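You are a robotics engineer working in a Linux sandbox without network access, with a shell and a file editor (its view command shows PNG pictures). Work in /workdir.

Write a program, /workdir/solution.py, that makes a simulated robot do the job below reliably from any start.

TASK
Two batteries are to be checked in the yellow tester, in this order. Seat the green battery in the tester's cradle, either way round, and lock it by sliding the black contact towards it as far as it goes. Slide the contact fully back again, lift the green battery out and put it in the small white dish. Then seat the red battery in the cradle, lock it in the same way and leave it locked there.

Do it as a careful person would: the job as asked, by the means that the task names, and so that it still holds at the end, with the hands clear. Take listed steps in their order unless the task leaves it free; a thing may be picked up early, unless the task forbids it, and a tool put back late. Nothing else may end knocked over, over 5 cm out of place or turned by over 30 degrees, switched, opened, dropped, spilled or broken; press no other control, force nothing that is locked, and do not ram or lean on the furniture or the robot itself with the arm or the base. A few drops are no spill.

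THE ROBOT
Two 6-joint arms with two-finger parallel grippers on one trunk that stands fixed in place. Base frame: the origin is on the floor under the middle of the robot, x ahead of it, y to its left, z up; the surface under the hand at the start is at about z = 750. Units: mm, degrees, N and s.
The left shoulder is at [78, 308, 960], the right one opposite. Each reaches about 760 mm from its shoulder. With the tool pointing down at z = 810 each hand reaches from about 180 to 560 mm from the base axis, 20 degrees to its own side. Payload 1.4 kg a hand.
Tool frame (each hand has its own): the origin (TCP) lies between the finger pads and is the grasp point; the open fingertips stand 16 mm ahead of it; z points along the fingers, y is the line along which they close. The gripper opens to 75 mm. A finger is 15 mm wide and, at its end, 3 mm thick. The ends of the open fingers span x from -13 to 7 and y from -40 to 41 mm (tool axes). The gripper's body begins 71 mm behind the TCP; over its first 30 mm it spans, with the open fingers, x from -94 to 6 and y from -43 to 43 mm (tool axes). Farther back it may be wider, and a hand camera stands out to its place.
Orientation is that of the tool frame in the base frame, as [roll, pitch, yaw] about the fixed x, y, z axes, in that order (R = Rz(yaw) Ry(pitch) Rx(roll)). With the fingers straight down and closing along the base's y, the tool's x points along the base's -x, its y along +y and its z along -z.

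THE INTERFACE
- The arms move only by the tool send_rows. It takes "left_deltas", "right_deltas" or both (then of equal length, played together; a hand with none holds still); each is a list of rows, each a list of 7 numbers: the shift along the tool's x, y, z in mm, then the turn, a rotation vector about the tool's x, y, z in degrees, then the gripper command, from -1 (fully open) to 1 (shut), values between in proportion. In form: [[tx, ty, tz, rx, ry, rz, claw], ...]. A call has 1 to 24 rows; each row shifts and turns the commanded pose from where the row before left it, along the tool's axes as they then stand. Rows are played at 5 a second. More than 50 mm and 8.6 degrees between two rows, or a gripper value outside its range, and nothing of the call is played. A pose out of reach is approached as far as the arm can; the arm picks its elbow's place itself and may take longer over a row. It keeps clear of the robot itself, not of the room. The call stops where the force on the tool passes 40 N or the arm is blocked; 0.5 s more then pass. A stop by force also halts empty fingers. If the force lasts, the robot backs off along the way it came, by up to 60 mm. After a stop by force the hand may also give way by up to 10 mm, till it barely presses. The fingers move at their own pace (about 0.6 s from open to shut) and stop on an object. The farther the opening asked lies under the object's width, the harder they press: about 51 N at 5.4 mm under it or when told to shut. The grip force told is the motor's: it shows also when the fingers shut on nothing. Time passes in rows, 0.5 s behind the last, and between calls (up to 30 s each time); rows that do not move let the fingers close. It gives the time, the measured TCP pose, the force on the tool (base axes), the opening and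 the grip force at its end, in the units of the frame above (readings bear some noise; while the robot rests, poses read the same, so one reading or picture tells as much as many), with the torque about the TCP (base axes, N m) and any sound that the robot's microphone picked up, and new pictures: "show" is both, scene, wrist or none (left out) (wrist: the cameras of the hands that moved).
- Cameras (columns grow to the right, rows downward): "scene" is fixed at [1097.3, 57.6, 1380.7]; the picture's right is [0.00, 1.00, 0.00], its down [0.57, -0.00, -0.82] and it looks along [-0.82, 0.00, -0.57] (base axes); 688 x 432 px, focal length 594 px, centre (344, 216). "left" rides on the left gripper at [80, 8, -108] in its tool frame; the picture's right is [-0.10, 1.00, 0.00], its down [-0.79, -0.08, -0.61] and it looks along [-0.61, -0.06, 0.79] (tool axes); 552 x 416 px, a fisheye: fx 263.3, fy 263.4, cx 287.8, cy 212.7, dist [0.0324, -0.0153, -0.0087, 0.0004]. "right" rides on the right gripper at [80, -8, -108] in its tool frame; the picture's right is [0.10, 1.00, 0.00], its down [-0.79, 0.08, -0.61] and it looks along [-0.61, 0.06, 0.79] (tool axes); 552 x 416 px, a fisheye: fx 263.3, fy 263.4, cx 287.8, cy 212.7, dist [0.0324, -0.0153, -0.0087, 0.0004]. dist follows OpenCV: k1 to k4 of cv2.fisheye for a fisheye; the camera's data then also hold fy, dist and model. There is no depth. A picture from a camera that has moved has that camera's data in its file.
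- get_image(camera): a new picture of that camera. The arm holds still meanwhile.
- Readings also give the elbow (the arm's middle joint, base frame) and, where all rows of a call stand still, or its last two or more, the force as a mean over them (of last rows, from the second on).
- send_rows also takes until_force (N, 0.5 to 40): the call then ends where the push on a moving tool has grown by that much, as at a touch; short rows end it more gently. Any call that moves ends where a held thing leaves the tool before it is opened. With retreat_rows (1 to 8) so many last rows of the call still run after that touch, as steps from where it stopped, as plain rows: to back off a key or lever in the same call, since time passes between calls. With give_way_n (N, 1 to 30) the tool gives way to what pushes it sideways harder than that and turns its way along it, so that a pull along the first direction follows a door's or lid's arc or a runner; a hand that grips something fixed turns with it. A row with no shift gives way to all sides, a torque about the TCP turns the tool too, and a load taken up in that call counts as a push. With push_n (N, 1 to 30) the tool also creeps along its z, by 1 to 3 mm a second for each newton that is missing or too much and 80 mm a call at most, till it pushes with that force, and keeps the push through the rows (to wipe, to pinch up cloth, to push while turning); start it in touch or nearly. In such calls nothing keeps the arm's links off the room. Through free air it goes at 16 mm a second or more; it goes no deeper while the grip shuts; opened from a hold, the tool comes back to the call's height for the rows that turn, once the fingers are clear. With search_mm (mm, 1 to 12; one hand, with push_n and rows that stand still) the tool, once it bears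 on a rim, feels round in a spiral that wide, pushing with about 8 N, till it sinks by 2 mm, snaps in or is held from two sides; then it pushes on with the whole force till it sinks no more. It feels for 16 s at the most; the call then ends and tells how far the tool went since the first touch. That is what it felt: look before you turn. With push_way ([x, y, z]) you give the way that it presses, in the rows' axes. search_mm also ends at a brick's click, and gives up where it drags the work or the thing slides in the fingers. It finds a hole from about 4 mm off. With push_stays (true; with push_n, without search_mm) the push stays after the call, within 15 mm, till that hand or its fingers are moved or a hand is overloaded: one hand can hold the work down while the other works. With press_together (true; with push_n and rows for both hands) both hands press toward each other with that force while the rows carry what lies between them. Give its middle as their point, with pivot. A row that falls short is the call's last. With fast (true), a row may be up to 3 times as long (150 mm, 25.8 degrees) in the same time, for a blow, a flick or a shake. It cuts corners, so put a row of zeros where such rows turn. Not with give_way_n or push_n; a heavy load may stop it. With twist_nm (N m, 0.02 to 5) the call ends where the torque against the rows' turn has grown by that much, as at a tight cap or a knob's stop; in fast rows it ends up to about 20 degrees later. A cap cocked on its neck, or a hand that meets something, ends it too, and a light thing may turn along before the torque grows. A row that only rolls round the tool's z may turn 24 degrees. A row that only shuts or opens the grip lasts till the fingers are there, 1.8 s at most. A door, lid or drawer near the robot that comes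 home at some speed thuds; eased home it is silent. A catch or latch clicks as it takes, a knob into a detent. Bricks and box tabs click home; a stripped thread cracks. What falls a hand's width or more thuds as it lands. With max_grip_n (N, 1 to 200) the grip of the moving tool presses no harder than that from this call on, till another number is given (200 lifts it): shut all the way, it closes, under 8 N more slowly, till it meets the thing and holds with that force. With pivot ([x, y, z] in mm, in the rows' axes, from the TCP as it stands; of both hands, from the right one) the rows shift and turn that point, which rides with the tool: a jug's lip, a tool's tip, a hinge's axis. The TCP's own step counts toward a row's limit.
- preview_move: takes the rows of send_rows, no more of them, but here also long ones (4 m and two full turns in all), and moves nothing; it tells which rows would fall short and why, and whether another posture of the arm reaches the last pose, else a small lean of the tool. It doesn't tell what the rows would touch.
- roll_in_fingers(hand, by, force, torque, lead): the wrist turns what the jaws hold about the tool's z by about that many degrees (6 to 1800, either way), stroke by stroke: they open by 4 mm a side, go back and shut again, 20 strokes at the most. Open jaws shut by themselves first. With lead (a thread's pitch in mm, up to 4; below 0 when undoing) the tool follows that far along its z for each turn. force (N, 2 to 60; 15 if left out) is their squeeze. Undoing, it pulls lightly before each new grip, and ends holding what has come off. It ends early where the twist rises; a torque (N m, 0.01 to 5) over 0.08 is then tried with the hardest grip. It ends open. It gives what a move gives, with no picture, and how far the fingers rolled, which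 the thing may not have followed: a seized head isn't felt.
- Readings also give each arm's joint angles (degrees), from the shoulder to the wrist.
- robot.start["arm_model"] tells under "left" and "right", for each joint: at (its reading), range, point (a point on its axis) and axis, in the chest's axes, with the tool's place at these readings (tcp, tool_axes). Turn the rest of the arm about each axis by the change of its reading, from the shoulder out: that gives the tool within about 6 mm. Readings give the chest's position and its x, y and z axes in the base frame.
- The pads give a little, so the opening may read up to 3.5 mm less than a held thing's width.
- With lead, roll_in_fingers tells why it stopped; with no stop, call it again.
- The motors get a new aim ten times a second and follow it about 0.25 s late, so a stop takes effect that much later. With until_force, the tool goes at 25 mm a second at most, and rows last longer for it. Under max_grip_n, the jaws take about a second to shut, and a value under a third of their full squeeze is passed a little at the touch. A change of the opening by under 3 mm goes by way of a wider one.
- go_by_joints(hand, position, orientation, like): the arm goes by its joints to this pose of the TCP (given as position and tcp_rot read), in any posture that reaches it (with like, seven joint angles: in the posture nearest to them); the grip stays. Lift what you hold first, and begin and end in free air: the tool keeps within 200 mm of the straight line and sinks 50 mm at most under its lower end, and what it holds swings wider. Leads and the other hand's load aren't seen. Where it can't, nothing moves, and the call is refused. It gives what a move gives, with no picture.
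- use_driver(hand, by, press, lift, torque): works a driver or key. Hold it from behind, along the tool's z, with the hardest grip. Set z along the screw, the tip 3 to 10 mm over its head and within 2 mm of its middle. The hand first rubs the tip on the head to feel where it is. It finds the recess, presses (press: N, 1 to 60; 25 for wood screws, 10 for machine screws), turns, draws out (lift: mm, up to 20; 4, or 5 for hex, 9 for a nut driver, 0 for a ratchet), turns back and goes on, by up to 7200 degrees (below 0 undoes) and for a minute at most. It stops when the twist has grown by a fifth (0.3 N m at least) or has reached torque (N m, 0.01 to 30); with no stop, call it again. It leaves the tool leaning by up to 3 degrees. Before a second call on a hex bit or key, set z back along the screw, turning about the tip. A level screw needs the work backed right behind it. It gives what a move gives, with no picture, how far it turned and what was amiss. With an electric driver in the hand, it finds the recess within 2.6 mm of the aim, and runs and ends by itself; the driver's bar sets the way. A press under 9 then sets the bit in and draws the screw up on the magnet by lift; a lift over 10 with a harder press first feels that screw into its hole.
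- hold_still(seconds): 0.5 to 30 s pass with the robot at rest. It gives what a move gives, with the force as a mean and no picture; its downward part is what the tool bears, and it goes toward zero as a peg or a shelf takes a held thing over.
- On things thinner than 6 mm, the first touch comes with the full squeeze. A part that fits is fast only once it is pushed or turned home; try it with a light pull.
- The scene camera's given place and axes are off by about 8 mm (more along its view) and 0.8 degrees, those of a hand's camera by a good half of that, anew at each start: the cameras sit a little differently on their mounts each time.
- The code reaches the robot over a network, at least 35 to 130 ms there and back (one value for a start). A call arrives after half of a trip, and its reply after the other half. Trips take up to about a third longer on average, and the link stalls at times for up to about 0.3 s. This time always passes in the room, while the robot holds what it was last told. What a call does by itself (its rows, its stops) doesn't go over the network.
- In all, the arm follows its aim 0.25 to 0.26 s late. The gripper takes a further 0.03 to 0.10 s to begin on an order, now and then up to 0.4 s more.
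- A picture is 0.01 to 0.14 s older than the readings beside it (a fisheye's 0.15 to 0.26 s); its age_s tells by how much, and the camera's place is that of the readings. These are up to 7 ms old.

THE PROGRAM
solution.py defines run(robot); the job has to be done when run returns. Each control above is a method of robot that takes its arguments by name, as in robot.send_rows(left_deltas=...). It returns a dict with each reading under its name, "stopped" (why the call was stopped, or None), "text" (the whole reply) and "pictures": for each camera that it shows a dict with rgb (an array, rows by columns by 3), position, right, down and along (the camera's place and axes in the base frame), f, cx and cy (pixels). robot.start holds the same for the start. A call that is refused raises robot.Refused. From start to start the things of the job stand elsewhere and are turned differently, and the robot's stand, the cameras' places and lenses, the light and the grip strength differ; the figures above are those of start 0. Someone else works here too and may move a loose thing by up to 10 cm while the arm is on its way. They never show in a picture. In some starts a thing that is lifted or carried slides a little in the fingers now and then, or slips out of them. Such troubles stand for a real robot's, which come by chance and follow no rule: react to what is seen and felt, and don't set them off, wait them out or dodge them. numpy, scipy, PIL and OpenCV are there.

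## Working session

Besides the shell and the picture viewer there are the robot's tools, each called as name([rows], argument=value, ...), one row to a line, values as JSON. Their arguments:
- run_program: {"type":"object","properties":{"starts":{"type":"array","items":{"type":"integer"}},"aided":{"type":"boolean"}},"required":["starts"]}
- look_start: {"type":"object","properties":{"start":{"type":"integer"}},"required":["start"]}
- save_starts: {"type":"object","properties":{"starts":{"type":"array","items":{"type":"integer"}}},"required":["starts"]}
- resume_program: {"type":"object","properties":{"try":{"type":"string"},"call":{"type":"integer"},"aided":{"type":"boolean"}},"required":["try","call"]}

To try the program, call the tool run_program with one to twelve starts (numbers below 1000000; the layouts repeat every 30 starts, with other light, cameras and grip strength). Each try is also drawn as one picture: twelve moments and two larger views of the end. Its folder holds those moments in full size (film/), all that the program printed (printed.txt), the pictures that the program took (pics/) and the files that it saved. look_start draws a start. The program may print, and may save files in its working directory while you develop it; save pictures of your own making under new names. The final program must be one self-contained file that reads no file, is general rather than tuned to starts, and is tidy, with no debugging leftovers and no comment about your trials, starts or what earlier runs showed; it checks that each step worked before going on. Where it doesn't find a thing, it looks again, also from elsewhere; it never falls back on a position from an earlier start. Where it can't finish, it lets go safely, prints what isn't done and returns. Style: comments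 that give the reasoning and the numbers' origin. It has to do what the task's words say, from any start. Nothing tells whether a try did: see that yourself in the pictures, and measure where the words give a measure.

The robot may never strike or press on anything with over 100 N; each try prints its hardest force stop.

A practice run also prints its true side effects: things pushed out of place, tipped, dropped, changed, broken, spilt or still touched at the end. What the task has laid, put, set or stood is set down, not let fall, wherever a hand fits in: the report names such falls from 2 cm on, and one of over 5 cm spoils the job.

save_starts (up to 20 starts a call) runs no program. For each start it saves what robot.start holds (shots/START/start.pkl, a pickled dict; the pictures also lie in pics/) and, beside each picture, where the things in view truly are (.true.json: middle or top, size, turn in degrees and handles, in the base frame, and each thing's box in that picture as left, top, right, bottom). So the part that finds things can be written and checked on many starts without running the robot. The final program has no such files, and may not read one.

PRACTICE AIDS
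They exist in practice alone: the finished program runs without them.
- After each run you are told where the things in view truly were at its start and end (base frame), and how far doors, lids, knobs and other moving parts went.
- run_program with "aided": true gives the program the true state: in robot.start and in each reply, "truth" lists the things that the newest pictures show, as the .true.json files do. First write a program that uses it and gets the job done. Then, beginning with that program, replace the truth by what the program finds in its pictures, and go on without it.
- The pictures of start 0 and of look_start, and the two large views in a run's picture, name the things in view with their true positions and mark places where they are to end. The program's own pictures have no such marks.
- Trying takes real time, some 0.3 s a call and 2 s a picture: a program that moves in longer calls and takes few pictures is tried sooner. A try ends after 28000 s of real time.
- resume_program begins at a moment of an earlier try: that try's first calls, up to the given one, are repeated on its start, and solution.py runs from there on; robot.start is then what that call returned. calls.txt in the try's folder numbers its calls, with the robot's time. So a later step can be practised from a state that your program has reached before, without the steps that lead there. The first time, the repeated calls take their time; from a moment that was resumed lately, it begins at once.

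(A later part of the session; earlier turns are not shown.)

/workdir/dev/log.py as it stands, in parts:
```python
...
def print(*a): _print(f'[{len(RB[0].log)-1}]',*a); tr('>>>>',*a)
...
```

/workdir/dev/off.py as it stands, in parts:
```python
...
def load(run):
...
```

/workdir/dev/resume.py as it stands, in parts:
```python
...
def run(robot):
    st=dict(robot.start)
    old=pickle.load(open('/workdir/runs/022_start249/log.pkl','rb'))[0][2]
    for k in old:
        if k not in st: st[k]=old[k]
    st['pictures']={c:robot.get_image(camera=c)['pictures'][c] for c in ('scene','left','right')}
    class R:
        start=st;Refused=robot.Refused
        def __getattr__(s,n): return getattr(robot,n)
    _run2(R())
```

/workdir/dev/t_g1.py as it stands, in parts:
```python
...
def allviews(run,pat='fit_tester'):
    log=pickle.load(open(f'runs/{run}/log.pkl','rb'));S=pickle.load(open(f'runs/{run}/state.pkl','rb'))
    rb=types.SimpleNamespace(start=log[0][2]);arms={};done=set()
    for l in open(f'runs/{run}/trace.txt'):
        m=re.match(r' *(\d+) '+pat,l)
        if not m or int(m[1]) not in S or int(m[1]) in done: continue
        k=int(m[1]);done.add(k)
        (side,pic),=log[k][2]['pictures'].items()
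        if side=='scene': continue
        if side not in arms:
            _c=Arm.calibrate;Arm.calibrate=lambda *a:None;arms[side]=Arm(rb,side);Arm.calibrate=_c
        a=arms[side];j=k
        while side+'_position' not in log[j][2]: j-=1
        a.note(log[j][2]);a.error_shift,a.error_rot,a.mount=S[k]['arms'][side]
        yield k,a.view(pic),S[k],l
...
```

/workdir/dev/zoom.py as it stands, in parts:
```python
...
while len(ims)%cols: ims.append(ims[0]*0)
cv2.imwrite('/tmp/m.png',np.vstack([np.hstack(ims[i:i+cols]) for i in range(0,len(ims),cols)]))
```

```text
truly, at the start (base frame, mm): aa battery middle [450.0, 114.0, 757.0], turned 31.0 degrees; tester cradle top [421.0, 3.0, 764.0], turned -90.0 degrees; contact slider middle [421.0, -36.0, 775.0], slid to 0.0 (shut 0.0, open 16.0); white weighing dish middle [468.0, -201.0, 757.0], turned -25.0 degrees; aa battery middle [341.0, -257.0, 757.0], turned -154.0 degrees; cell tester middle [435.0, 0.0, 765.0], turned -90.0 degrees; mode dial middle [596.0, 131.0, 802.0], turned to 0.0 degrees (shut 0.0, open 60.0); blue-spot cap middle [611.0, 33.0, 821.0], turned -90.0 degrees; speed dial middle [596.0, 196.0, 802.0], turned to 90.0 degrees (shut 0.0, open 180.0); green-spot cap middle [611.0, -39.0, 821.0], turned -40.0 degrees; blue-topped cylinder middle [611.0, 33.0, 789.0], turned -90.0 degrees; green-topped cylinder middle [611.0, -39.0, 789.0], turned -40.0 degrees; pass bin middle [645.0, -155.0, 775.0], turned -90.0 degrees; rear belt selector middle [596.0, 262.0, 802.0], turned to 0.0 degrees (shut -45.0, open 45.0); emergency stop button middle [658.0, 129.0, 819.0], slid to 0.0 (shut 0.0, open 6.0); reject bin middle [645.0, -285.0, 775.0], turned -90.0 degrees
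truly, at the end (base frame, mm): aa battery middle [468.0, -202.0, 761.0], turned -114.0 degrees; tester cradle top [422.0, 3.0, 764.0], turned -91.0 degrees; contact slider middle [422.0, -19.0, 775.0], slid to 16.0 (shut 0.0, open 16.0); white weighing dish middle [468.0, -201.0, 757.0], turned -25.0 degrees; aa battery middle [420.0, 11.0, 771.0], turned -91.0 degrees; front belt selector middle [596.0, 328.0, 802.0], turned to 0.0 degrees (shut -45.0, open 45.0); rear belt selector middle [596.0, 262.0, 802.0], turned to 0.0 degrees (shut -45.0, open 45.0); speed table note middle [619.0, 429.0, 751.0], its own corners [[567.0, 479.0, 750.0], [567.0, 379.0, 750.0], [672.0, 379.0, 750.0], [672.0, 479.0, 750.0]], 100% lying open; power switch middle [659.0, 340.0, 796.0], turned to 11.0 degrees (shut -11.0, open 11.0); speed dial middle [596.0, 196.0, 802.0], turned to 90.0 degrees (shut 0.0, open 180.0); reject bin middle [645.0, -285.0, 775.0], turned -90.0 degrees; front drive wheel middle [691.0, 534.0, 801.0], turned to 0.0 degrees (shut 0.0, open 360.0); sensor lead middle [684.0, 522.0, 759.0]; mode dial middle [596.0, 131.0, 802.0], turned to 0.0 degrees (shut 0.0, open 60.0); jog button middle [659.0, 215.0, 794.0], slid to -0.0 (shut 0.0, open 3.0); pin note middle [712.0, 439.0, 750.0], its own corners [[688.0, 480.0, 750.0], [705.0, 392.0, 750.0], [736.0, 398.0, 750.0], [718.0, 486.0, 750.0]], 100% lying open
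truly, parts that move: contact slider slides from 0 (shut) to 16 (open) mm: 0 at the start, 0 to 16.1 on the way, 16 at the end; mode dial turns from 0 (shut) to 60 (open) degrees: 0 at the start, 0 to 0 on the way, 0 at the end; speed dial turns from 0 (shut) to 180 (open) degrees: 90 at the start, 90 to 90 on the way, 90 at the end; rear belt selector turns from -45 (shut) to 45 (open) degrees: 0 at the start, 0 to 0 on the way, 0 at the end; emergency stop button slides from 0 (shut) to 6 (open) mm: 0 at the start, 0 to 0 on the way, 0 at the end; reset button slides from 0 (shut) to 3 (open) mm: -0 at the start, -0 to -0 on the way, -0 at the end; jog button slides from 0 (shut) to 3 (open) mm: -0 at the start, -0 to -0 on the way, -0 at the end; front belt selector turns from -45 (shut) to 45 (open) degrees: 0 at the start, 0 to 0 on the way, 0 at the end
Done.

start 433: the program ran to its end; ended at 221 s after 156 calls; force stops 0; side effects: none; picture: runs/026_start433/film.png
truly, at the start (base frame, mm): aa battery middle [504.0, 254.0, 757.0], turned 46.0 degrees; tester cradle top [421.0, 53.0, 764.0], turned -90.0 degrees; contact slider middle [421.0, 14.0, 775.0], slid to 0.0 (shut 0.0, open 16.0); white weighing dish middle [482.0, -165.0, 757.0], turned -149.0 degrees; aa battery middle [393.0, -48.0, 757.0], turned 149.0 degrees; cell tester middle [435.0, 50.0, 765.0], turned -90.0 degrees; green-spot cap middle [611.0, 11.0, 821.0], turned -40.0 degrees; reject bin middle [645.0, -235.0, 775.0], turned -90.0 degrees; pass bin middle [645.0, -105.0, 775.0], turned -90.0 degrees; green-topped cylinder middle [611.0, 11.0, 789.0], turned -40.0 degrees; blue-spot cap middle [611.0, 83.0, 821.0], turned -90.0 degrees; orange-spot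 cap middle [679.0, 11.0, 821.0], turned 60.0 degrees; front belt selector middle [596.0, 378.0, 802.0], turned to 0.0 degrees (shut -45.0, open 45.0); blue-topped cylinder middle [611.0, 83.0, 789.0], turned -90.0 degrees; orange-topped cylinder middle [679.0, 11.0, 789.0], turned 60.0 degrees; grey test piece tray middle [645.0, 47.0, 759.0], turned -90.0 degrees
truly, at the end (base frame, mm): aa battery middle [485.0, -166.0, 761.0], turned -104.0 degrees; tester cradle top [422.0, 53.0, 764.0], turned -89.0 degrees; contact slider middle [422.0, 31.0, 775.0], slid to 16.0 (shut 0.0, open 16.0); white weighing dish middle [482.0, -165.0, 757.0], turned -149.0 degrees; aa battery middle [422.0, 61.0, 771.0], turned -89.0 degrees; front belt selector middle [596.0, 378.0, 802.0], turned to 0.0 degrees (shut -45.0, open 45.0); rear belt selector middle [596.0, 312.0, 802.0], turned to 0.0 degrees (shut -45.0, open 45.0); speed dial middle [596.0, 246.0, 802.0], turned to 90.0 degrees (shut 0.0, open 180.0); speed table note middle [619.0, 479.0, 751.0], its own corners [[567.0, 529.0, 750.0], [567.0, 429.0, 750.0], [672.0, 429.0, 750.0], [672.0, 529.0, 750.0]], 100% lying open; power switch middle [659.0, 390.0, 796.0], turned to 11.0 degrees (shut -11.0, open 11.0); mode dial middle [596.0, 181.0, 802.0], turned to 0.0 degrees (shut 0.0, open 60.0); jog button middle [659.0, 265.0, 794.0], slid to -0.0 (shut 0.0, open 3.0); reject bin middle [645.0, -235.0, 775.0], turned -90.0 degrees; reset button middle [659.0, 230.0, 794.0], slid to -0.0 (shut 0.0, open 3.0); cell tester middle [436.0, 51.0, 765.0], turned -89.0 degrees; front drive wheel middle [691.0, 584.0, 801.0], turned to 0.0 degrees (shut 0.0, open 360.0)
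truly, parts that move: contact slider slides from 0 (shut) to 16 (open) mm: 0 at the start, 0 to 16.1 on the way, 16 at the end; front belt selector turns from -45 (shut) to 45 (open) degrees: 0 at the start, 0 to 0 on the way, 0 at the end; rear belt selector turns from -45 (shut) to 45 (open) degrees: 0 at the start, 0 to 0 on the way, 0 at the end; speed dial turns from 0 (shut) to 180 (open) degrees: 90 at the start, 90 to 90 on the way, 90 at the end; mode dial turns from 0 (shut) to 60 (open) degrees: 0 at the start, 0 to 0 on the way, 0 at the end; emergency stop button slides from 0 (shut) to 6 (open) mm: 0 at the start, 0 to 0 on the way, 0 at the end; reset button slides from 0 (shut) to 3 (open) mm: -0 at the start, -0 to -0 on the way, -0 at the end; jog button slides from 0 (shut) to 3 (open) mm: -0 at the start, -0 to -0 on the way, -0 at the end
Done.

start 466: the program ran to its end; ended at 204 s after 152 calls; force stops 0; side effects: none; picture: runs/026_start466/film.png
truly, at the start (base frame, mm): aa battery middle [448.0, 171.0, 757.0], turned 59.0 degrees; tester cradle top [471.0, 3.0, 764.0], turned -90.0 degrees; contact slider middle [471.0, -36.0, 775.0], slid to 0.0 (shut 0.0, open 16.0); white weighing dish middle [546.0, -286.0, 757.0], turned 60.0 degrees; aa battery middle [389.0, -105.0, 757.0], turned -104.0 degrees; cell tester middle [485.0, 0.0, 765.0], turned -90.0 degrees; green-spot cap middle [661.0, -39.0, 821.0], turned -40.0 degrees; reject bin middle [695.0, -285.0, 775.0], turned -90.0 degrees; pass bin middle [695.0, -155.0, 775.0], turned -90.0 degrees; green-topped cylinder middle [661.0, -39.0, 789.0], turned -40.0 degrees; mode dial middle [646.0, 131.0, 802.0], turned to 0.0 degrees (shut 0.0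, open 60.0); speed dial middle [646.0, 196.0, 802.0], turned to 90.0 degrees (shut 0.0, open 180.0); blue-spot cap middle [661.0, 33.0, 821.0], turned -90.0 degrees; rear belt selector middle [646.0, 262.0, 802.0], turned to 0.0 degrees (shut -45.0, open 45.0); blue-topped cylinder middle [661.0, 33.0, 789.0], turned -90.0 degrees; orange-spot cap middle [729.0, -39.0, 821.0], turned 60.0 degrees
truly, at the end (base frame, mm): aa battery middle [549.0, -288.0, 761.0], turned -119.0 degrees; tester cradle top [470.0, 2.0, 764.0], turned -90.0 degrees; contact slider middle [470.0, -21.0, 775.0], slid to 16.0 (shut 0.0, open 16.0); white weighing dish middle [546.0, -286.0, 757.0], turned 60.0 degrees; aa battery middle [470.0, 10.0, 771.0], turned -90.0 degrees; front belt selector middle [646.0, 328.0, 802.0], turned to 0.0 degrees (shut -45.0, open 45.0); rear belt selector middle [646.0, 262.0, 802.0], turned to 0.0 degrees (shut -45.0, open 45.0); speed table note middle [669.0, 429.0, 751.0], its own corners [[617.0, 479.0, 750.0], [617.0, 379.0, 750.0], [722.0, 379.0, 750.0], [722.0, 479.0, 750.0]], 100% lying open; speed dial middle [646.0, 196.0, 802.0], turned to 90.0 degrees (shut 0.0, open 180.0); power switch middle [709.0, 340.0, 796.0], turned to 11.0 degrees (shut -11.0, open 11.0); reject bin middle [695.0, -285.0, 775.0], turned -90.0 degrees
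truly, parts that move: contact slider slides from 0 (shut) to 16 (open) mm: 0 at the start, 0 to 16.1 on the way, 16 at the end; mode dial turns from 0 (shut) to 60 (open) degrees: 0 at the start, 0 to 0 on the way, 0 at the end; speed dial turns from 0 (shut) to 180 (open) degrees: 90 at the start, 90 to 90 on the way, 90 at the end; rear belt selector turns from -45 (shut) to 45 (open) degrees: 0 at the start, 0 to 0 on the way, 0 at the end; emergency stop button slides from 0 (shut) to 6 (open) mm: 0 at the start, 0 to 0 on the way, 0 at the end; front belt selector turns from -45 (shut) to 45 (open) degrees: 0 at the start, 0 to 0 on the way, 0 at the end; reset button slides from 0 (shut) to 3 (open) mm: -0 at the start, -0 to -0 on the way, -0 at the end; jog button slides from 0 (shut) to 3 (open) mm: -0 at the start, -0 to -0 on the way, -0 at the end
put the green battery in the dish: cannot see the dish
Done.

start 499: the program ran to its end; ended at 197 s after 143 calls; force stops 0; side effects: none; picture: runs/026_start499/film.png
truly, at the start (base frame, mm): aa battery middle [422.0, 107.0, 757.0], turned -95.0 degrees; tester cradle top [371.0, 3.0, 764.0], turned -90.0 degrees; contact slider middle [371.0, -36.0, 775.0], slid to 0.0 (shut 0.0, open 16.0); white weighing dish middle [413.0, -255.0, 757.0], turned -168.0 degrees; aa battery middle [367.0, -163.0, 757.0], turned -19.0 degrees; front belt selector middle [546.0, 328.0, 802.0], turned to 0.0 degrees (shut -45.0, open 45.0); cell tester middle [385.0, 0.0, 765.0], turned -90.0 degrees; speed table note middle [569.0, 429.0, 751.0], its own corners [[517.0, 479.0, 750.0], [517.0, 379.0, 750.0], [622.0, 379.0, 750.0], [622.0, 479.0, 750.0]], 100% lying open; green-spot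 cap middle [561.0, -39.0, 821.0], turned -40.0 degrees; front drive wheel middle [641.0, 534.0, 801.0], turned to 0.0 degrees (shut 0.0, open 360.0); rear belt selector middle [546.0, 262.0, 802.0], turned to 0.0 degrees (shut -45.0, open 45.0); pass bin middle [595.0, -155.0, 775.0], turned -90.0 degrees; power switch middle [609.0, 340.0, 796.0], turned to 11.0 degrees (shut -11.0, open 11.0); reject bin middle [595.0, -285.0, 775.0], turned -90.0 degrees; green-topped cylinder middle [561.0, -39.0, 789.0], turned -40.0 degrees; sensor lead middle [634.0, 522.0, 759.0]
truly, at the end (base frame, mm): aa battery middle [411.0, -251.0, 761.0], turned 55.0 degrees; tester cradle top [372.0, 3.0, 764.0], turned -91.0 degrees; contact slider middle [371.0, -20.0, 775.0], slid to 16.0 (shut 0.0, open 16.0); white weighing dish middle [413.0, -255.0, 757.0], turned -168.0 degrees; aa battery middle [370.0, 11.0, 771.0], turned 89.0 degrees; front belt selector middle [546.0, 328.0, 802.0], turned to 0.0 degrees (shut -45.0, open 45.0); rear belt selector middle [546.0, 262.0, 802.0], turned to 0.0 degrees (shut -45.0, open 45.0); speed table note middle [569.0, 429.0, 751.0], its own corners [[517.0, 479.0, 750.0], [517.0, 379.0, 750.0], [622.0, 379.0, 750.0], [622.0, 479.0, 750.0]], 100% lying open; power switch middle [609.0, 340.0, 796.0], turned to 11.0 degrees (shut -11.0, open 11.0); speed dial middle [546.0, 196.0, 802.0], turned to 90.0 degrees (shut 0.0, open 180.0); reject bin middle [595.0, -285.0, 775.0], turned -90.0 degrees; front drive wheel middle [641.0, 534.0, 801.0], turned to 0.0 degrees (shut 0.0, open 360.0); jog button middle [609.0, 215.0, 794.0], slid to -0.0 (shut 0.0, open 3.0); mode dial middle [546.0, 131.0, 802.0], turned to 0.0 degrees (shut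 0.0, open 60.0); reset button middle [609.0, 180.0, 794.0], slid to -0.0 (shut 0.0, open 3.0); pass bin middle [595.0, -155.0, 775.0], turned -90.0 degrees
truly, parts that move: contact slider slides from 0 (shut) to 16 (open) mm: 0 at the start, 0 to 16.1 on the way, 16 at the end; front belt selector turns from -45 (shut) to 45 (open) degrees: 0 at the start, 0 to 0 on the way, 0 at the end; front drive wheel turns from 0 (shut) to 360 (open) degrees: 0 at the start, 0 to 0 on the way, 0 at the end; rear belt selector turns from -45 (shut) to 45 (open) degrees: 0 at the start, 0 to 0 on the way, 0 at the end; power switch turns from -11 (shut) to 11 (open) degrees: 11 at the start, 11 to 11 on the way, 11 at the end; speed dial turns from 0 (shut) to 180 (open) degrees: 90 at the start, 90 to 90 on the way, 90 at the end; jog button slides from 0 (shut) to 3 (open) mm: -0 at the start, -0 to -0 on the way, -0 at the end; mode dial turns from 0 (shut) to 60 (open) degrees: 0 at the start, 0 to 0 on the way, 0 at the end
Done.

start 532: the program ran to its end; ended at 176 s after 138 calls; force stops 0; side effects: none; picture: runs/026_start532/film.png
truly, at the start (base frame, mm): aa battery middle [417.0, 242.0, 757.0], turned 104.0 degrees; tester cradle top [371.0, 53.0, 764.0], turned -90.0 degrees; contact slider middle [371.0, 14.0, 775.0], slid to 0.0 (shut 0.0, open 16.0); white weighing dish middle [423.0, -205.0, 757.0], turned -172.0 degrees; aa battery middle [274.0, -28.0, 757.0], turned 32.0 degrees; cell tester middle [385.0, 50.0, 765.0], turned -90.0 degrees; mode dial middle [546.0, 181.0, 802.0], turned to 0.0 degrees (shut 0.0, open 60.0); blue-spot cap middle [561.0, 83.0, 821.0], turned -90.0 degrees; speed dial middle [546.0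, 246.0, 802.0], turned to 90.0 degrees (shut 0.0, open 180.0); green-spot cap middle [561.0, 11.0, 821.0], turned -40.0 degrees; blue-topped cylinder middle [561.0, 83.0, 789.0], turned -90.0 degrees; rear belt selector middle [546.0, 312.0, 802.0], turned to 0.0 degrees (shut -45.0, open 45.0); emergency stop button middle [608.0, 179.0, 819.0], slid to 0.0 (shut 0.0, open 6.0); green-topped cylinder middle [561.0, 11.0, 789.0], turned -40.0 degrees; yellow-spot cap middle [629.0, 83.0, 821.0], turned 10.0 degrees; reset button middle [609.0, 230.0, 794.0], slid to -0.0 (shut 0.0, open 3.0)
truly, at the end (base frame, mm): aa battery middle [423.0, -203.0, 761.0], turned 50.0 degrees; tester cradle top [371.0, 54.0, 764.0], turned -91.0 degrees; contact slider middle [371.0, 31.0, 775.0], slid to 16.0 (shut 0.0, open 16.0); white weighing dish middle [423.0, -205.0, 757.0], turned -172.0 degrees; aa battery middle [370.0, 62.0, 771.0], turned 89.0 degrees; front belt selector middle [546.0, 378.0, 802.0], turned to 0.0 degrees (shut -45.0, open 45.0); rear belt selector middle [546.0, 312.0, 802.0], turned to 0.0 degrees (shut -45.0, open 45.0); speed table note middle [569.0, 479.0, 751.0], its own corners [[517.0, 529.0, 750.0], [517.0, 429.0, 750.0], [622.0, 429.0, 750.0], [622.0, 529.0, 750.0]], 100% lying open; speed dial middle [546.0, 246.0, 802.0], turned to 90.0 degrees (shut 0.0, open 180.0); power switch middle [609.0, 390.0, 796.0], turned to 11.0 degrees (shut -11.0, open 11.0); mode dial middle [546.0, 181.0, 802.0], turned to 0.0 degrees (shut 0.0, open 60.0); jog button middle [609.0, 265.0, 794.0], slid to -0.0 (shut 0.0, open 3.0); reject bin middle [595.0, -235.0, 775.0], turned -90.0 degrees; reset button middle [609.0, 230.0, 794.0], slid to -0.0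 (shut 0.0, open 3.0); front drive wheel middle [641.0, 584.0, 801.0], turned to 0.0 degrees (shut 0.0, open 360.0); sensor lead middle [634.0, 572.0, 759.0]
truly, parts that move: contact slider slides from 0 (shut) to 16 (open) mm: 0 at the start, 0 to 16.1 on the way, 16 at the end; mode dial turns from 0 (shut) to 60 (open) degrees: 0 at the start, 0 to 0 on the way, 0 at the end; speed dial turns from 0 (shut) to 180 (open) degrees: 90 at the start, 90 to 90 on the way, 90 at the end; rear belt selector turns from -45 (shut) to 45 (open) degrees: 0 at the start, 0 to 0 on the way, 0 at the end; emergency stop button slides from 0 (shut) to 6 (open) mm: 0 at the start, 0 to 0 on the way, 0 at the end; reset button slides from 0 (shut) to 3 (open) mm: -0 at the start, -0 to -0 on the way, -0 at the end; front belt selector turns from -45 (shut) to 45 (open) degrees: 0 at the start, 0 to 0 on the way, 0 at the end; jog button slides from 0 (shut) to 3 (open) mm: -0 at the start, -0 to -0 on the way, -0 at the end
Done.

start 565: the program ran to its end; ended at 187 s after 147 calls; force stops 0; side effects: none; picture: runs/026_start565/film.png
truly, at the start (base frame, mm): aa battery middle [533.0, 93.0, 757.0], turned 16.0 degrees; tester cradle top [471.0, -47.0, 764.0], turned -90.0 degrees; contact slider middle [471.0, -86.0, 775.0], slid to 0.0 (shut 0.0, open 16.0); white weighing dish middle [525.0, -235.0, 757.0], turned 32.0 degrees; aa battery middle [415.0, -297.0, 757.0], turned 13.0 degrees; cell tester middle [485.0, -50.0, 765.0], turned -90.0 degrees; front belt selector middle [646.0, 278.0, 802.0], turned to 0.0 degrees (shut -45.0, open 45.0); green-spot cap middle [661.0, -89.0, 821.0], turned -40.0 degrees; speed table note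 middle [669.0, 379.0, 751.0], its own corners [[617.0, 429.0, 750.0], [617.0, 329.0, 750.0], [722.0, 329.0, 750.0], [722.0, 429.0, 750.0]], 100% lying open; green-topped cylinder middle [661.0, -89.0, 789.0], turned -40.0 degrees; rear belt selector middle [646.0, 212.0, 802.0], turned to 0.0 degrees (shut -45.0, open 45.0); pass bin middle [695.0, -205.0, 775.0], turned -90.0 degrees; blue-spot cap middle [661.0, -17.0, 821.0], turned -90.0 degrees
truly, at the end (base frame, mm): aa battery middle [524.0, -235.0, 761.0], turned -102.0 degrees; tester cradle top [472.0, -47.0, 764.0], turned -90.0 degrees; contact slider middle [471.0, -69.0, 775.0], slid to 16.0 (shut 0.0, open 16.0); white weighing dish middle [525.0, -235.0, 757.0], turned 32.0 degrees; aa battery middle [471.0, -39.0, 771.0], turned 90.0 degrees; front belt selector middle [646.0, 278.0, 802.0], turned to 0.0 degrees (shut -45.0, open 45.0); speed table note middle [669.0, 379.0, 751.0], its own corners [[617.0, 429.0, 750.0], [617.0, 329.0, 750.0], [722.0, 329.0, 750.0], [722.0, 429.0, 750.0]], 100% lying open; rear belt selector middle [646.0, 212.0, 802.0], turned to 0.0 degrees (shut -45.0, open 45.0); reject bin middle [695.0, -335.0, 775.0], turned -90.0 degrees; cell tester middle [486.0, -50.0, 765.0], turned -90.0 degrees; power switch middle [709.0, 290.0, 796.0], turned to 11.0 degrees (shut -11.0, open 11.0)
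truly, parts that move: contact slider slides from 0 (shut) to 16 (open) mm: 0 at the start, 0 to 16 on the way, 16 at the end; front belt selector turns from -45 (shut) to 45 (open) degrees: 0 at the start, 0 to 0 on the way, 0 at the end; rear belt selector turns from -45 (shut) to 45 (open) degrees: 0 at the start, 0 to 0 on the way, 0 at the end; mode dial turns from 0 (shut) to 60 (open) degrees: 0 at the start, 0 to 0 on the way, 0 at the end; speed dial turns from 0 (shut) to 180 (open) degrees: 90 at the start, 90 to 90 on the way, 90 at the end; emergency stop button slides from 0 (shut) to 6 (open) mm: 0 at the start, 0 to 0 on the way, 0 at the end; reset button slides from 0 (shut) to 3 (open) mm: -0 at the start, -0 to -0 on the way, -0 at the end; jog button slides from 0 (shut) to 3 (open) mm: -0 at the start, -0 to -0 on the way, -0 at the end
Done.

start 598: the program ran to its end; ended at 225 s after 171 calls; force stops 0; side effects: none; picture: runs/026_start598/film.png
truly, at the start (base frame, mm): aa battery middle [395.0, 69.0, 757.0], turned 87.0 degrees; tester cradle top [421.0, -47.0, 764.0], turned -90.0 degrees; contact slider middle [421.0, -86.0, 775.0], slid to 0.0 (shut 0.0, open 16.0); white weighing dish middle [508.0, -245.0, 757.0], turned 79.0 degrees; aa battery middle [355.0, -306.0, 757.0], turned 98.0 degrees; cell tester middle [435.0, -50.0, 765.0], turned -90.0 degrees; front belt selector middle [596.0, 278.0, 802.0], turned to 0.0 degrees (shut -45.0, open 45.0); green-spot cap middle [611.0, -89.0, 821.0], turned -40.0 degrees; speed table note middle [619.0, 379.0, 751.0], its own corners [[567.0, 429.0, 750.0], [567.0, 329.0, 750.0], [672.0, 329.0, 750.0], [672.0, 429.0, 750.0]], 100% lying open; rear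 belt selector middle [596.0, 212.0, 802.0], turned to 0.0 degrees (shut -45.0, open 45.0); green-topped cylinder middle [611.0, -89.0, 789.0], turned -40.0 degrees; pass bin middle [645.0, -205.0, 775.0], turned -90.0 degrees; reject bin middle [645.0, -335.0, 775.0], turned -90.0 degrees; power switch middle [659.0, 290.0, 796.0], turned to 11.0 degrees (shut -11.0, open 11.0); blue-spot cap middle [611.0, -17.0, 821.0], turned -90.0 degrees; speed dial middle [596.0, 146.0, 802.0], turned to 90.0 degrees (shut 0.0, open 180.0)
truly, at the end (base frame, mm): aa battery middle [509.0, -244.0, 761.0], turned 79.0 degrees; tester cradle top [422.0, -48.0, 764.0], turned -90.0 degrees; contact slider middle [422.0, -70.0, 775.0], slid to 16.0 (shut 0.0, open 16.0); white weighing dish middle [508.0, -245.0, 757.0], turned 79.0 degrees; aa battery middle [420.0, -39.0, 771.0], turned 90.0 degrees; front belt selector middle [596.0, 278.0, 802.0], turned to 0.0 degrees (shut -45.0, open 45.0); speed table note middle [619.0, 379.0, 751.0], its own corners [[567.0, 429.0, 750.0], [567.0, 329.0, 750.0], [672.0, 329.0, 750.0], [672.0, 429.0, 750.0]], 100% lying open; rear belt selector middle [596.0, 212.0, 802.0], turned to 0.0 degrees (shut -45.0, open 45.0); reject bin middle [645.0, -335.0, 775.0], turned -90.0 degrees; power switch middle [659.0, 290.0, 796.0], turned to 11.0 degrees (shut -11.0, open 11.0); front drive wheel middle [691.0, 484.0, 801.0], turned to 0.0 degrees (shut 0.0, open 360.0); speed dial middle [596.0, 146.0, 802.0], turned to 90.0 degrees (shut 0.0, open 180.0); cell tester middle [436.0, -51.0, 765.0], turned -90.0 degrees; pass bin middle [645.0, -205.0, 775.0], turned -90.0 degrees
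truly, parts that move: contact slider slides from 0 (shut) to 16 (open) mm: 0 at the start, 0 to 16.1 on the way, 16 at the end; front belt selector turns from -45 (shut) to 45 (open) degrees: 0 at the start, 0 to 0 on the way, 0 at the end; rear belt selector turns from -45 (shut) to 45 (open) degrees: 0 at the start, 0 to 0 on the way, 0 at the end; power switch turns from -11 (shut) to 11 (open) degrees: 11 at the start, 11 to 11 on the way, 11 at the end; speed dial turns from 0 (shut) to 180 (open) degrees: 90 at the start, 90 to 90 on the way, 90 at the end; front drive wheel turns from 0 (shut) to 360 (open) degrees: 0 at the start, 0 to 0 on the way, 0 at the end; mode dial turns from 0 (shut) to 60 (open) degrees: 0 at the start, 0 to 0 on the way, 0 at the end; emergency stop button slides from 0 (shut) to 6 (open) mm: 0 at the start, 0 to 0 on the way, 0 at the end
Done.

start 632: the program ran to its end; ended at 196 s after 141 calls; force stops 0; side effects: none; picture: runs/026_start632/film.png
truly, at the start (base frame, mm): aa battery middle [370.0, 178.0, 757.0], turned -170.0 degrees; tester cradle top [371.0, 3.0, 764.0], turned -90.0 degrees; contact slider middle [371.0, -36.0, 775.0], slid to 0.0 (shut 0.0, open 16.0); white weighing dish middle [468.0, -212.0, 757.0], turned 87.0 degrees; aa battery middle [352.0, -188.0, 757.0], turned 82.0 degrees; cell tester middle [385.0, 0.0, 765.0], turned -90.0 degrees; green-spot cap middle [561.0, -39.0, 821.0], turned -40.0 degrees; pass bin middle [595.0, -155.0, 775.0], turned -90.0 degrees; green-topped cylinder middle [561.0, -39.0, 789.0], turned -40.0 degrees; reject bin middle [595.0, -285.0, 775.0], turned -90.0 degrees; front belt selector middle [546.0, 328.0, 802.0], turned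 to 0.0 degrees (shut -45.0, open 45.0); blue-spot cap middle [561.0, 33.0, 821.0], turned -90.0 degrees; orange-spot cap middle [629.0, -39.0, 821.0], turned 60.0 degrees; blue-topped cylinder middle [561.0, 33.0, 789.0], turned -90.0 degrees; rear belt selector middle [546.0, 262.0, 802.0], turned to 0.0 degrees (shut -45.0, open 45.0); orange-topped cylinder middle [629.0, -39.0, 789.0], turned 60.0 degrees
truly, at the end (base frame, mm): aa battery middle [469.0, -211.0, 761.0], turned 87.0 degrees; tester cradle top [372.0, 3.0, 764.0], turned -90.0 degrees; contact slider middle [372.0, -19.0, 775.0], slid to 16.0 (shut 0.0, open 16.0); white weighing dish middle [468.0, -212.0, 757.0], turned 87.0 degrees; aa battery middle [371.0, 11.0, 771.0], turned 90.0 degrees; front belt selector middle [546.0, 328.0, 802.0], turned to 0.0 degrees (shut -45.0, open 45.0); rear belt selector middle [546.0, 262.0, 802.0], turned to 0.0 degrees (shut -45.0, open 45.0); speed table note middle [569.0, 429.0, 751.0], its own corners [[517.0, 479.0, 750.0], [517.0, 379.0, 750.0], [622.0, 379.0, 750.0], [622.0, 479.0, 750.0]], 100% lying open; power switch middle [609.0, 340.0, 796.0], turned to 11.0 degrees (shut -11.0, open 11.0); speed dial middle [546.0, 196.0, 802.0], turned to 90.0 degrees (shut 0.0, open 180.0); reject bin middle [595.0, -285.0, 775.0], turned -90.0 degrees; front drive wheel middle [641.0, 534.0, 801.0], turned to 0.0 degrees (shut 0.0, open 360.0); jog button middle [609.0, 215.0, 794.0], slid to -0.0 (shut 0.0, open 3.0); mode dial middle [546.0, 131.0, 802.0], turned to 0.0 degrees (shut 0.0, open 60.0); reset button middle [609.0, 180.0, 794.0], slid to -0.0 (shut 0.0, open 3.0); pass bin middle [595.0, -155.0, 775.0], turned -90.0 degrees
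truly, parts that move: contact slider slides from 0 (shut) to 16 (open) mm: 0 at the start, 0 to 16.1 on the way, 16 at the end; front belt selector turns from -45 (shut) to 45 (open) degrees: 0 at the start, 0 to 0 on the way, 0 at the end; rear belt selector turns from -45 (shut) to 45 (open) degrees: 0 at the start, 0 to 0 on the way, 0 at the end; power switch turns from -11 (shut) to 11 (open) degrees: 11 at the start, 11 to 11 on the way, 11 at the end; speed dial turns from 0 (shut) to 180 (open) degrees: 90 at the start, 90 to 90 on the way, 90 at the end; front drive wheel turns from 0 (shut) to 360 (open) degrees: 0 at the start, 0 to 0 on the way, 0 at the end; jog button slides from 0 (shut) to 3 (open) mm: -0 at the start, -0 to -0 on the way, -0 at the end; mode dial turns from 0 (shut) to 60 (open) degrees: 0 at the start, 0 to 0 on the way, 0 at the end
Done.

start 666: the program ran to its end; ended at 201 s after 149 calls; force stops 0; side effects: none; picture: runs/026_start666/film.png
truly, at the start (base frame, mm): aa battery middle [497.0, 221.0, 757.0], turned -29.0 degrees; tester cradle top [421.0, 3.0, 764.0], turned -90.0 degrees; contact slider middle [421.0, -36.0, 775.0], slid to 0.0 (shut 0.0, open 16.0); white weighing dish middle [420.0, -251.0, 757.0], turned -11.0 degrees; aa battery middle [373.0, -140.0, 757.0], turned 156.0 degrees; cell tester middle [435.0, 0.0, 765.0], turned -90.0 degrees; green-spot cap middle [611.0, -39.0, 821.0], turned -40.0 degrees; pass bin middle [645.0, -155.0, 775.0], turned -90.0 degrees; reject bin middle [645.0, -285.0, 775.0], turned -90.0 degrees; green-topped cylinder middle [611.0, -39.0, 789.0], turned -40.0 degrees; blue-spot cap middle [611.0, 33.0, 821.0], turned -90.0 degrees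; front belt selector middle [596.0, 328.0, 802.0], turned to 0.0 degrees (shut -45.0, open 45.0); orange-spot cap middle [679.0, -39.0, 821.0], turned 60.0 degrees; blue-topped cylinder middle [611.0, 33.0, 789.0], turned -90.0 degrees; orange-topped cylinder middle [679.0, -39.0, 789.0], turned 60.0 degrees; rear belt selector middle [596.0, 262.0, 802.0], turned to 0.0 degrees (shut -45.0, open 45.0)
truly, at the end (base frame, mm): aa battery middle [420.0, -252.0, 761.0], turned -100.0 degrees; tester cradle top [422.0, 3.0, 764.0], turned -91.0 degrees; contact slider middle [422.0, -19.0, 775.0], slid to 16.0 (shut 0.0, open 16.0); white weighing dish middle [420.0, -251.0, 757.0], turned -11.0 degrees; aa battery middle [422.0, 11.0, 771.0], turned -91.0 degrees; front belt selector middle [596.0, 328.0, 802.0], turned to 0.0 degrees (shut -45.0, open 45.0); rear belt selector middle [596.0, 262.0, 802.0], turned to 0.0 degrees (shut -45.0, open 45.0); speed table note middle [619.0, 429.0, 751.0], its own corners [[567.0, 479.0, 750.0], [567.0, 379.0, 750.0], [672.0, 379.0, 750.0], [672.0, 479.0, 750.0]], 100% lying open; power switch middle [659.0, 340.0, 796.0], turned to 11.0 degrees (shut -11.0, open 11.0); speed dial middle [596.0, 196.0, 802.0], turned to 90.0 degrees (shut 0.0, open 180.0); reject bin middle [645.0, -285.0, 775.0], turned -90.0 degrees; front drive wheel middle [691.0, 534.0, 801.0], turned to 0.0 degrees (shut 0.0, open 360.0); mode dial middle [596.0, 131.0, 802.0], turned to 0.0 degrees (shut 0.0, open 60.0); jog button middle [659.0, 215.0, 794.0], slid to -0.0 (shut 0.0, open 3.0); reset button middle [659.0, 180.0, 794.0], slid to -0.0 (shut 0.0, open 3.0)
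truly, parts that move: contact slider slides from 0 (shut) to 16 (open) mm: 0 at the start, 0 to 16.1 on the way, 16 at the end; front belt selector turns from -45 (shut) to 45 (open) degrees: 0 at the start, 0 to 0 on the way, 0 at the end; rear belt selector turns from -45 (shut) to 45 (open) degrees: 0 at the start, 0 to 0 on the way, 0 at the end; power switch turns from -11 (shut) to 11 (open) degrees: 11 at the start, 11 to 11 on the way, 11 at the end; speed dial turns from 0 (shut) to 180 (open) degrees: 90 at the start, 90 to 90 on the way, 90 at the end; mode dial turns from 0 (shut) to 60 (open) degrees: 0 at the start, 0 to 0 on the way, 0 at the end; emergency stop button slides from 0 (shut) to 6 (open) mm: 0 at the start, 0 to 0 on the way, 0 at the end; jog button slides from 0 (shut) to 3 (open) mm: -0 at the start, -0 to -0 on the way, -0 at the end
Done.
```

```bash
cd /workdir; ls runs/026_start301/film | head -20; python - <<'E'
import pickle,glob,cv2,numpy as np
for run in ['021_start213','021_start218','021_start245','022_start213','022_start249','019_start65','019_start215','019_start265']:
    log=pickle.load(open(f'runs/{run}/log.pkl','rb'));seq=[]
    marks=[int(l.split()[0]) for l in open(f'runs/{run}/trace.txt') if '== slide [0]' in l or "== put_in_dish" in l][:2]
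    for m in marks:
        for k in range(m,0,-1):
            t=[x for x in (log[k][2].get('truth') or []) if 'slider' in str(x.get('name',''))]
            if t: seq.append({a:b for a,b in t[0].items() if a not in('name','box','size','middle','handles','camera')});break
    print(run,seq)
ims=[]
for r in sorted(glob.glob('runs/026_*')):
    f=sorted(glob.glob(r+'/film/*'));f=[x for x in f if 'scene' in x] or f
    im=cv2.imread(f[-1]);h,w=im.shape[:2];im=cv2.resize(im[int(.5*h):int(.95*h),int(.12*w):int(.72*w)],(420,200))
    cv2.putText(im,r[14:],(4,18),0,0.6,(0,255,255),2);ims.append(im)
cv2.imwrite('/tmp/m.png',np.vstack([np.hstack(ims[i:i+3]) for i in range(0,12,3)]))
E
ls runs/026_start466/pics | grep png | tr '\n' ' '
```

```text
00_0s.png
01_11s.png
02_28s.png
03_41s.png
04_62s.png
05_74s.png
06_92s.png
07_103s.png
08_124s.png
09_140s.png
10_166s.png
11_179s.png
021_start213 [{'centre': [421.0, -19.0, 775.0], 'moves': 'slides', 'axis': [0.01, 1.0, 0.0], 'now': 16.0, 'shut_open': [0.0, 16.0]}, {'centre': [418.0, -37.0, 775.0], 'moves': 'slides', 'axis': [0.02, 1.0, 0.0], 'now': 0.0, 'shut_open': [0.0, 16.0]}]
021_start218 [{'centre': [420.0, -19.0, 775.0], 'moves': 'slides', 'axis': [0.01, 1.0, 0.0], 'now': 16.0, 'shut_open': [0.0, 16.0]}, {'centre': [419.0, -36.0, 775.0], 'moves': 'slides', 'axis': [0.02, 1.0, 0.0], 'now': 0.0, 'shut_open': [0.0, 16.0]}]
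021_start245 [{'centre': [421.0, -20.0, 775.0], 'moves': 'slides', 'axis': [0.0, 1.0, 0.0], 'now': 16.0, 'shut_open': [0.0, 16.0]}, {'centre': [420.0, -37.0, 775.0], 'moves': 'slides', 'axis': [-0.01, 1.0, 0.0], 'now': 0.0, 'shut_open': [0.0, 16.0]}]
022_start213 [{'centre': [421.0, -19.0, 775.0], 'moves': 'slides', 'axis': [0.01, 1.0, 0.0], 'now': 16.0, 'shut_open': [0.0, 16.0]}, {'centre': [421.0, -36.0, 775.0], 'moves': 'slides', 'axis': [0.0, 1.0, 0.0], 'now': 0.0, 'shut_open': [0.0, 16.0]}]
022_start249 [{'centre': [371.0, -69.0, 775.0], 'moves': 'slides', 'axis': [0.0, 1.0, 0.0], 'now': 16.0, 'shut_open': [0.0, 16.0]}, {'centre': [371.0, -86.0, 775.0], 'moves': 'slides', 'axis': [0.01, 1.0, 0.0], 'now': 0.0, 'shut_open': [0.0, 16.0]}]
019_start65 [{'centre': [422.0, -19.0, 775.0], 'moves': 'slides', 'axis': [0.0, 1.0, 0.0], 'now': 16.0, 'shut_open': [0.0, 16.0]}, {'centre': [422.0, -36.0, 775.0], 'moves': 'slides', 'axis': [-0.01, 1.0, 0.0], 'now': 0.0, 'shut_open': [0.0, 16.0]}]
019_start215 [{'centre': [421.0, -19.0, 775.0], 'moves': 'slides', 'axis': [0.01, 1.0, 0.0], 'now': 16.0, 'shut_open': [0.0, 16.0]}, {'centre': [421.0, -36.0, 775.0], 'moves': 'slides', 'axis': [0.01, 1.0, 0.0], 'now': 0.0, 'shut_open': [0.0, 16.0]}]
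019_start265 [{'centre': [470.0, -69.0, 775.0], 'moves': 'slides', 'axis': [0.01, 1.0, 0.0], 'now': 16.0, 'shut_open': [0.0, 16.0]}, {'centre': [470.0, -86.0, 775.0], 'moves': 'slides', 'axis': [0.02, 1.0, 0.0], 'now': 0.0, 'shut_open': [0.0, 16.0]}]
000_left.png 000_right.png 000_scene.png 005_left.png 006_left.png 010_left.png 015_left.png 019_left.png 022_left.png 026_left.png 031_left.png 033_left.png 037_left.png 042_left.png 049_right.png 050_right.png 052_right.png 054_right.png 057_right.png 063_right.png 065_right.png 070_right.png 072_right.png 074_right.png 077_right.png 079_right.png 085_right.png 087_right.png 090_right.png 094_right.png 097_right.png 099_right.png 103_right.png 106_right.png 109_right.png 112_right.png 115_right.png 119_right.png 123_right.png 126_right.png 129_right.png 131_right.png 133_right.png 137_right.png 140_right.png 142_right.png 145_right.png 147_right.png 150_right.png 155_right.png 157_right.png 159_right.png 161_right.png 167_right.png 169_right.png 173_right.png 175_right.png 
```

View /tmp/m.png

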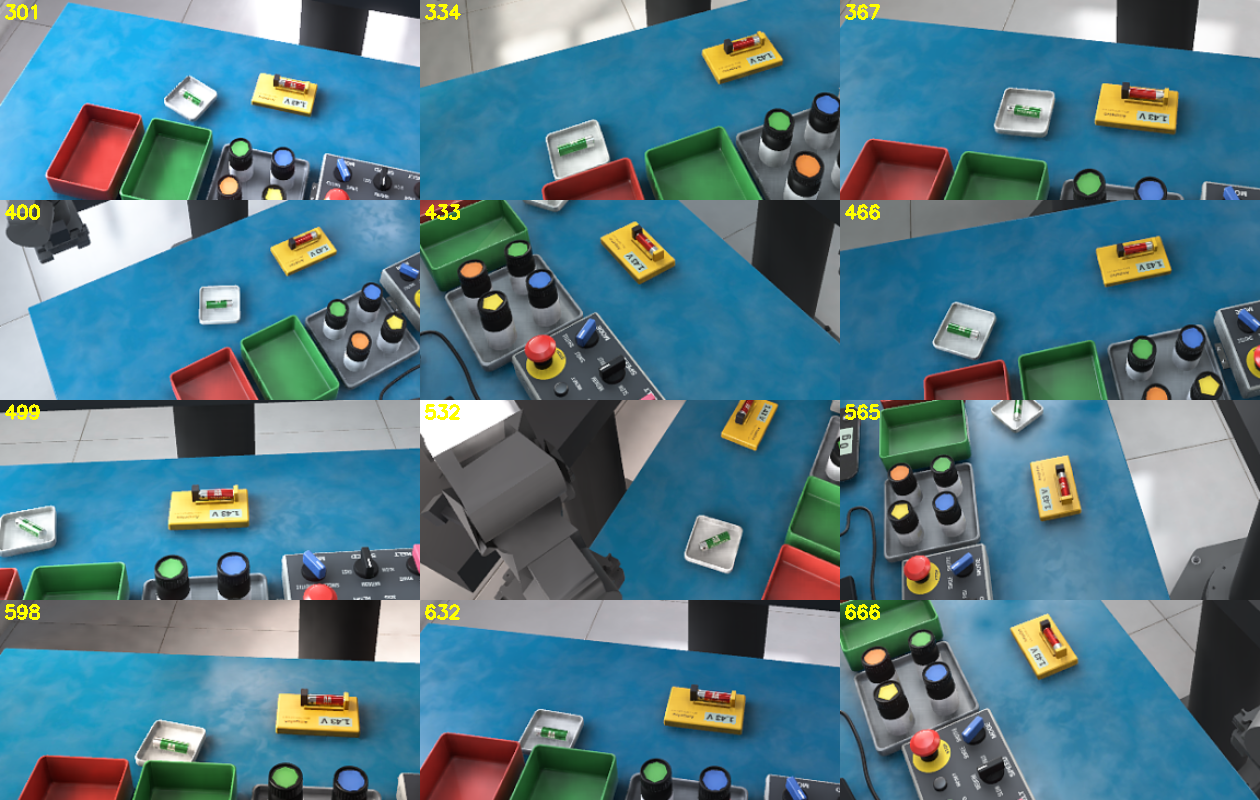

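```bash
cd /workdir; python - <<'E'
import cv2,numpy as np
ims=[]
for k in '099 103 106 109 112 115'.split():
    im=cv2.resize(cv2.imread(f'runs/026_start466/pics/{k}_right.png'),None,fx=.7,fy=.7);cv2.putText(im,k,(4,18),0,0.6,(0,255,255),2);ims.append(im)
cv2.imwrite('/tmp/m.png',np.vstack([np.hstack(ims[i:i+3]) for i in (0,3)]))
E
```

```text
(no output)
```

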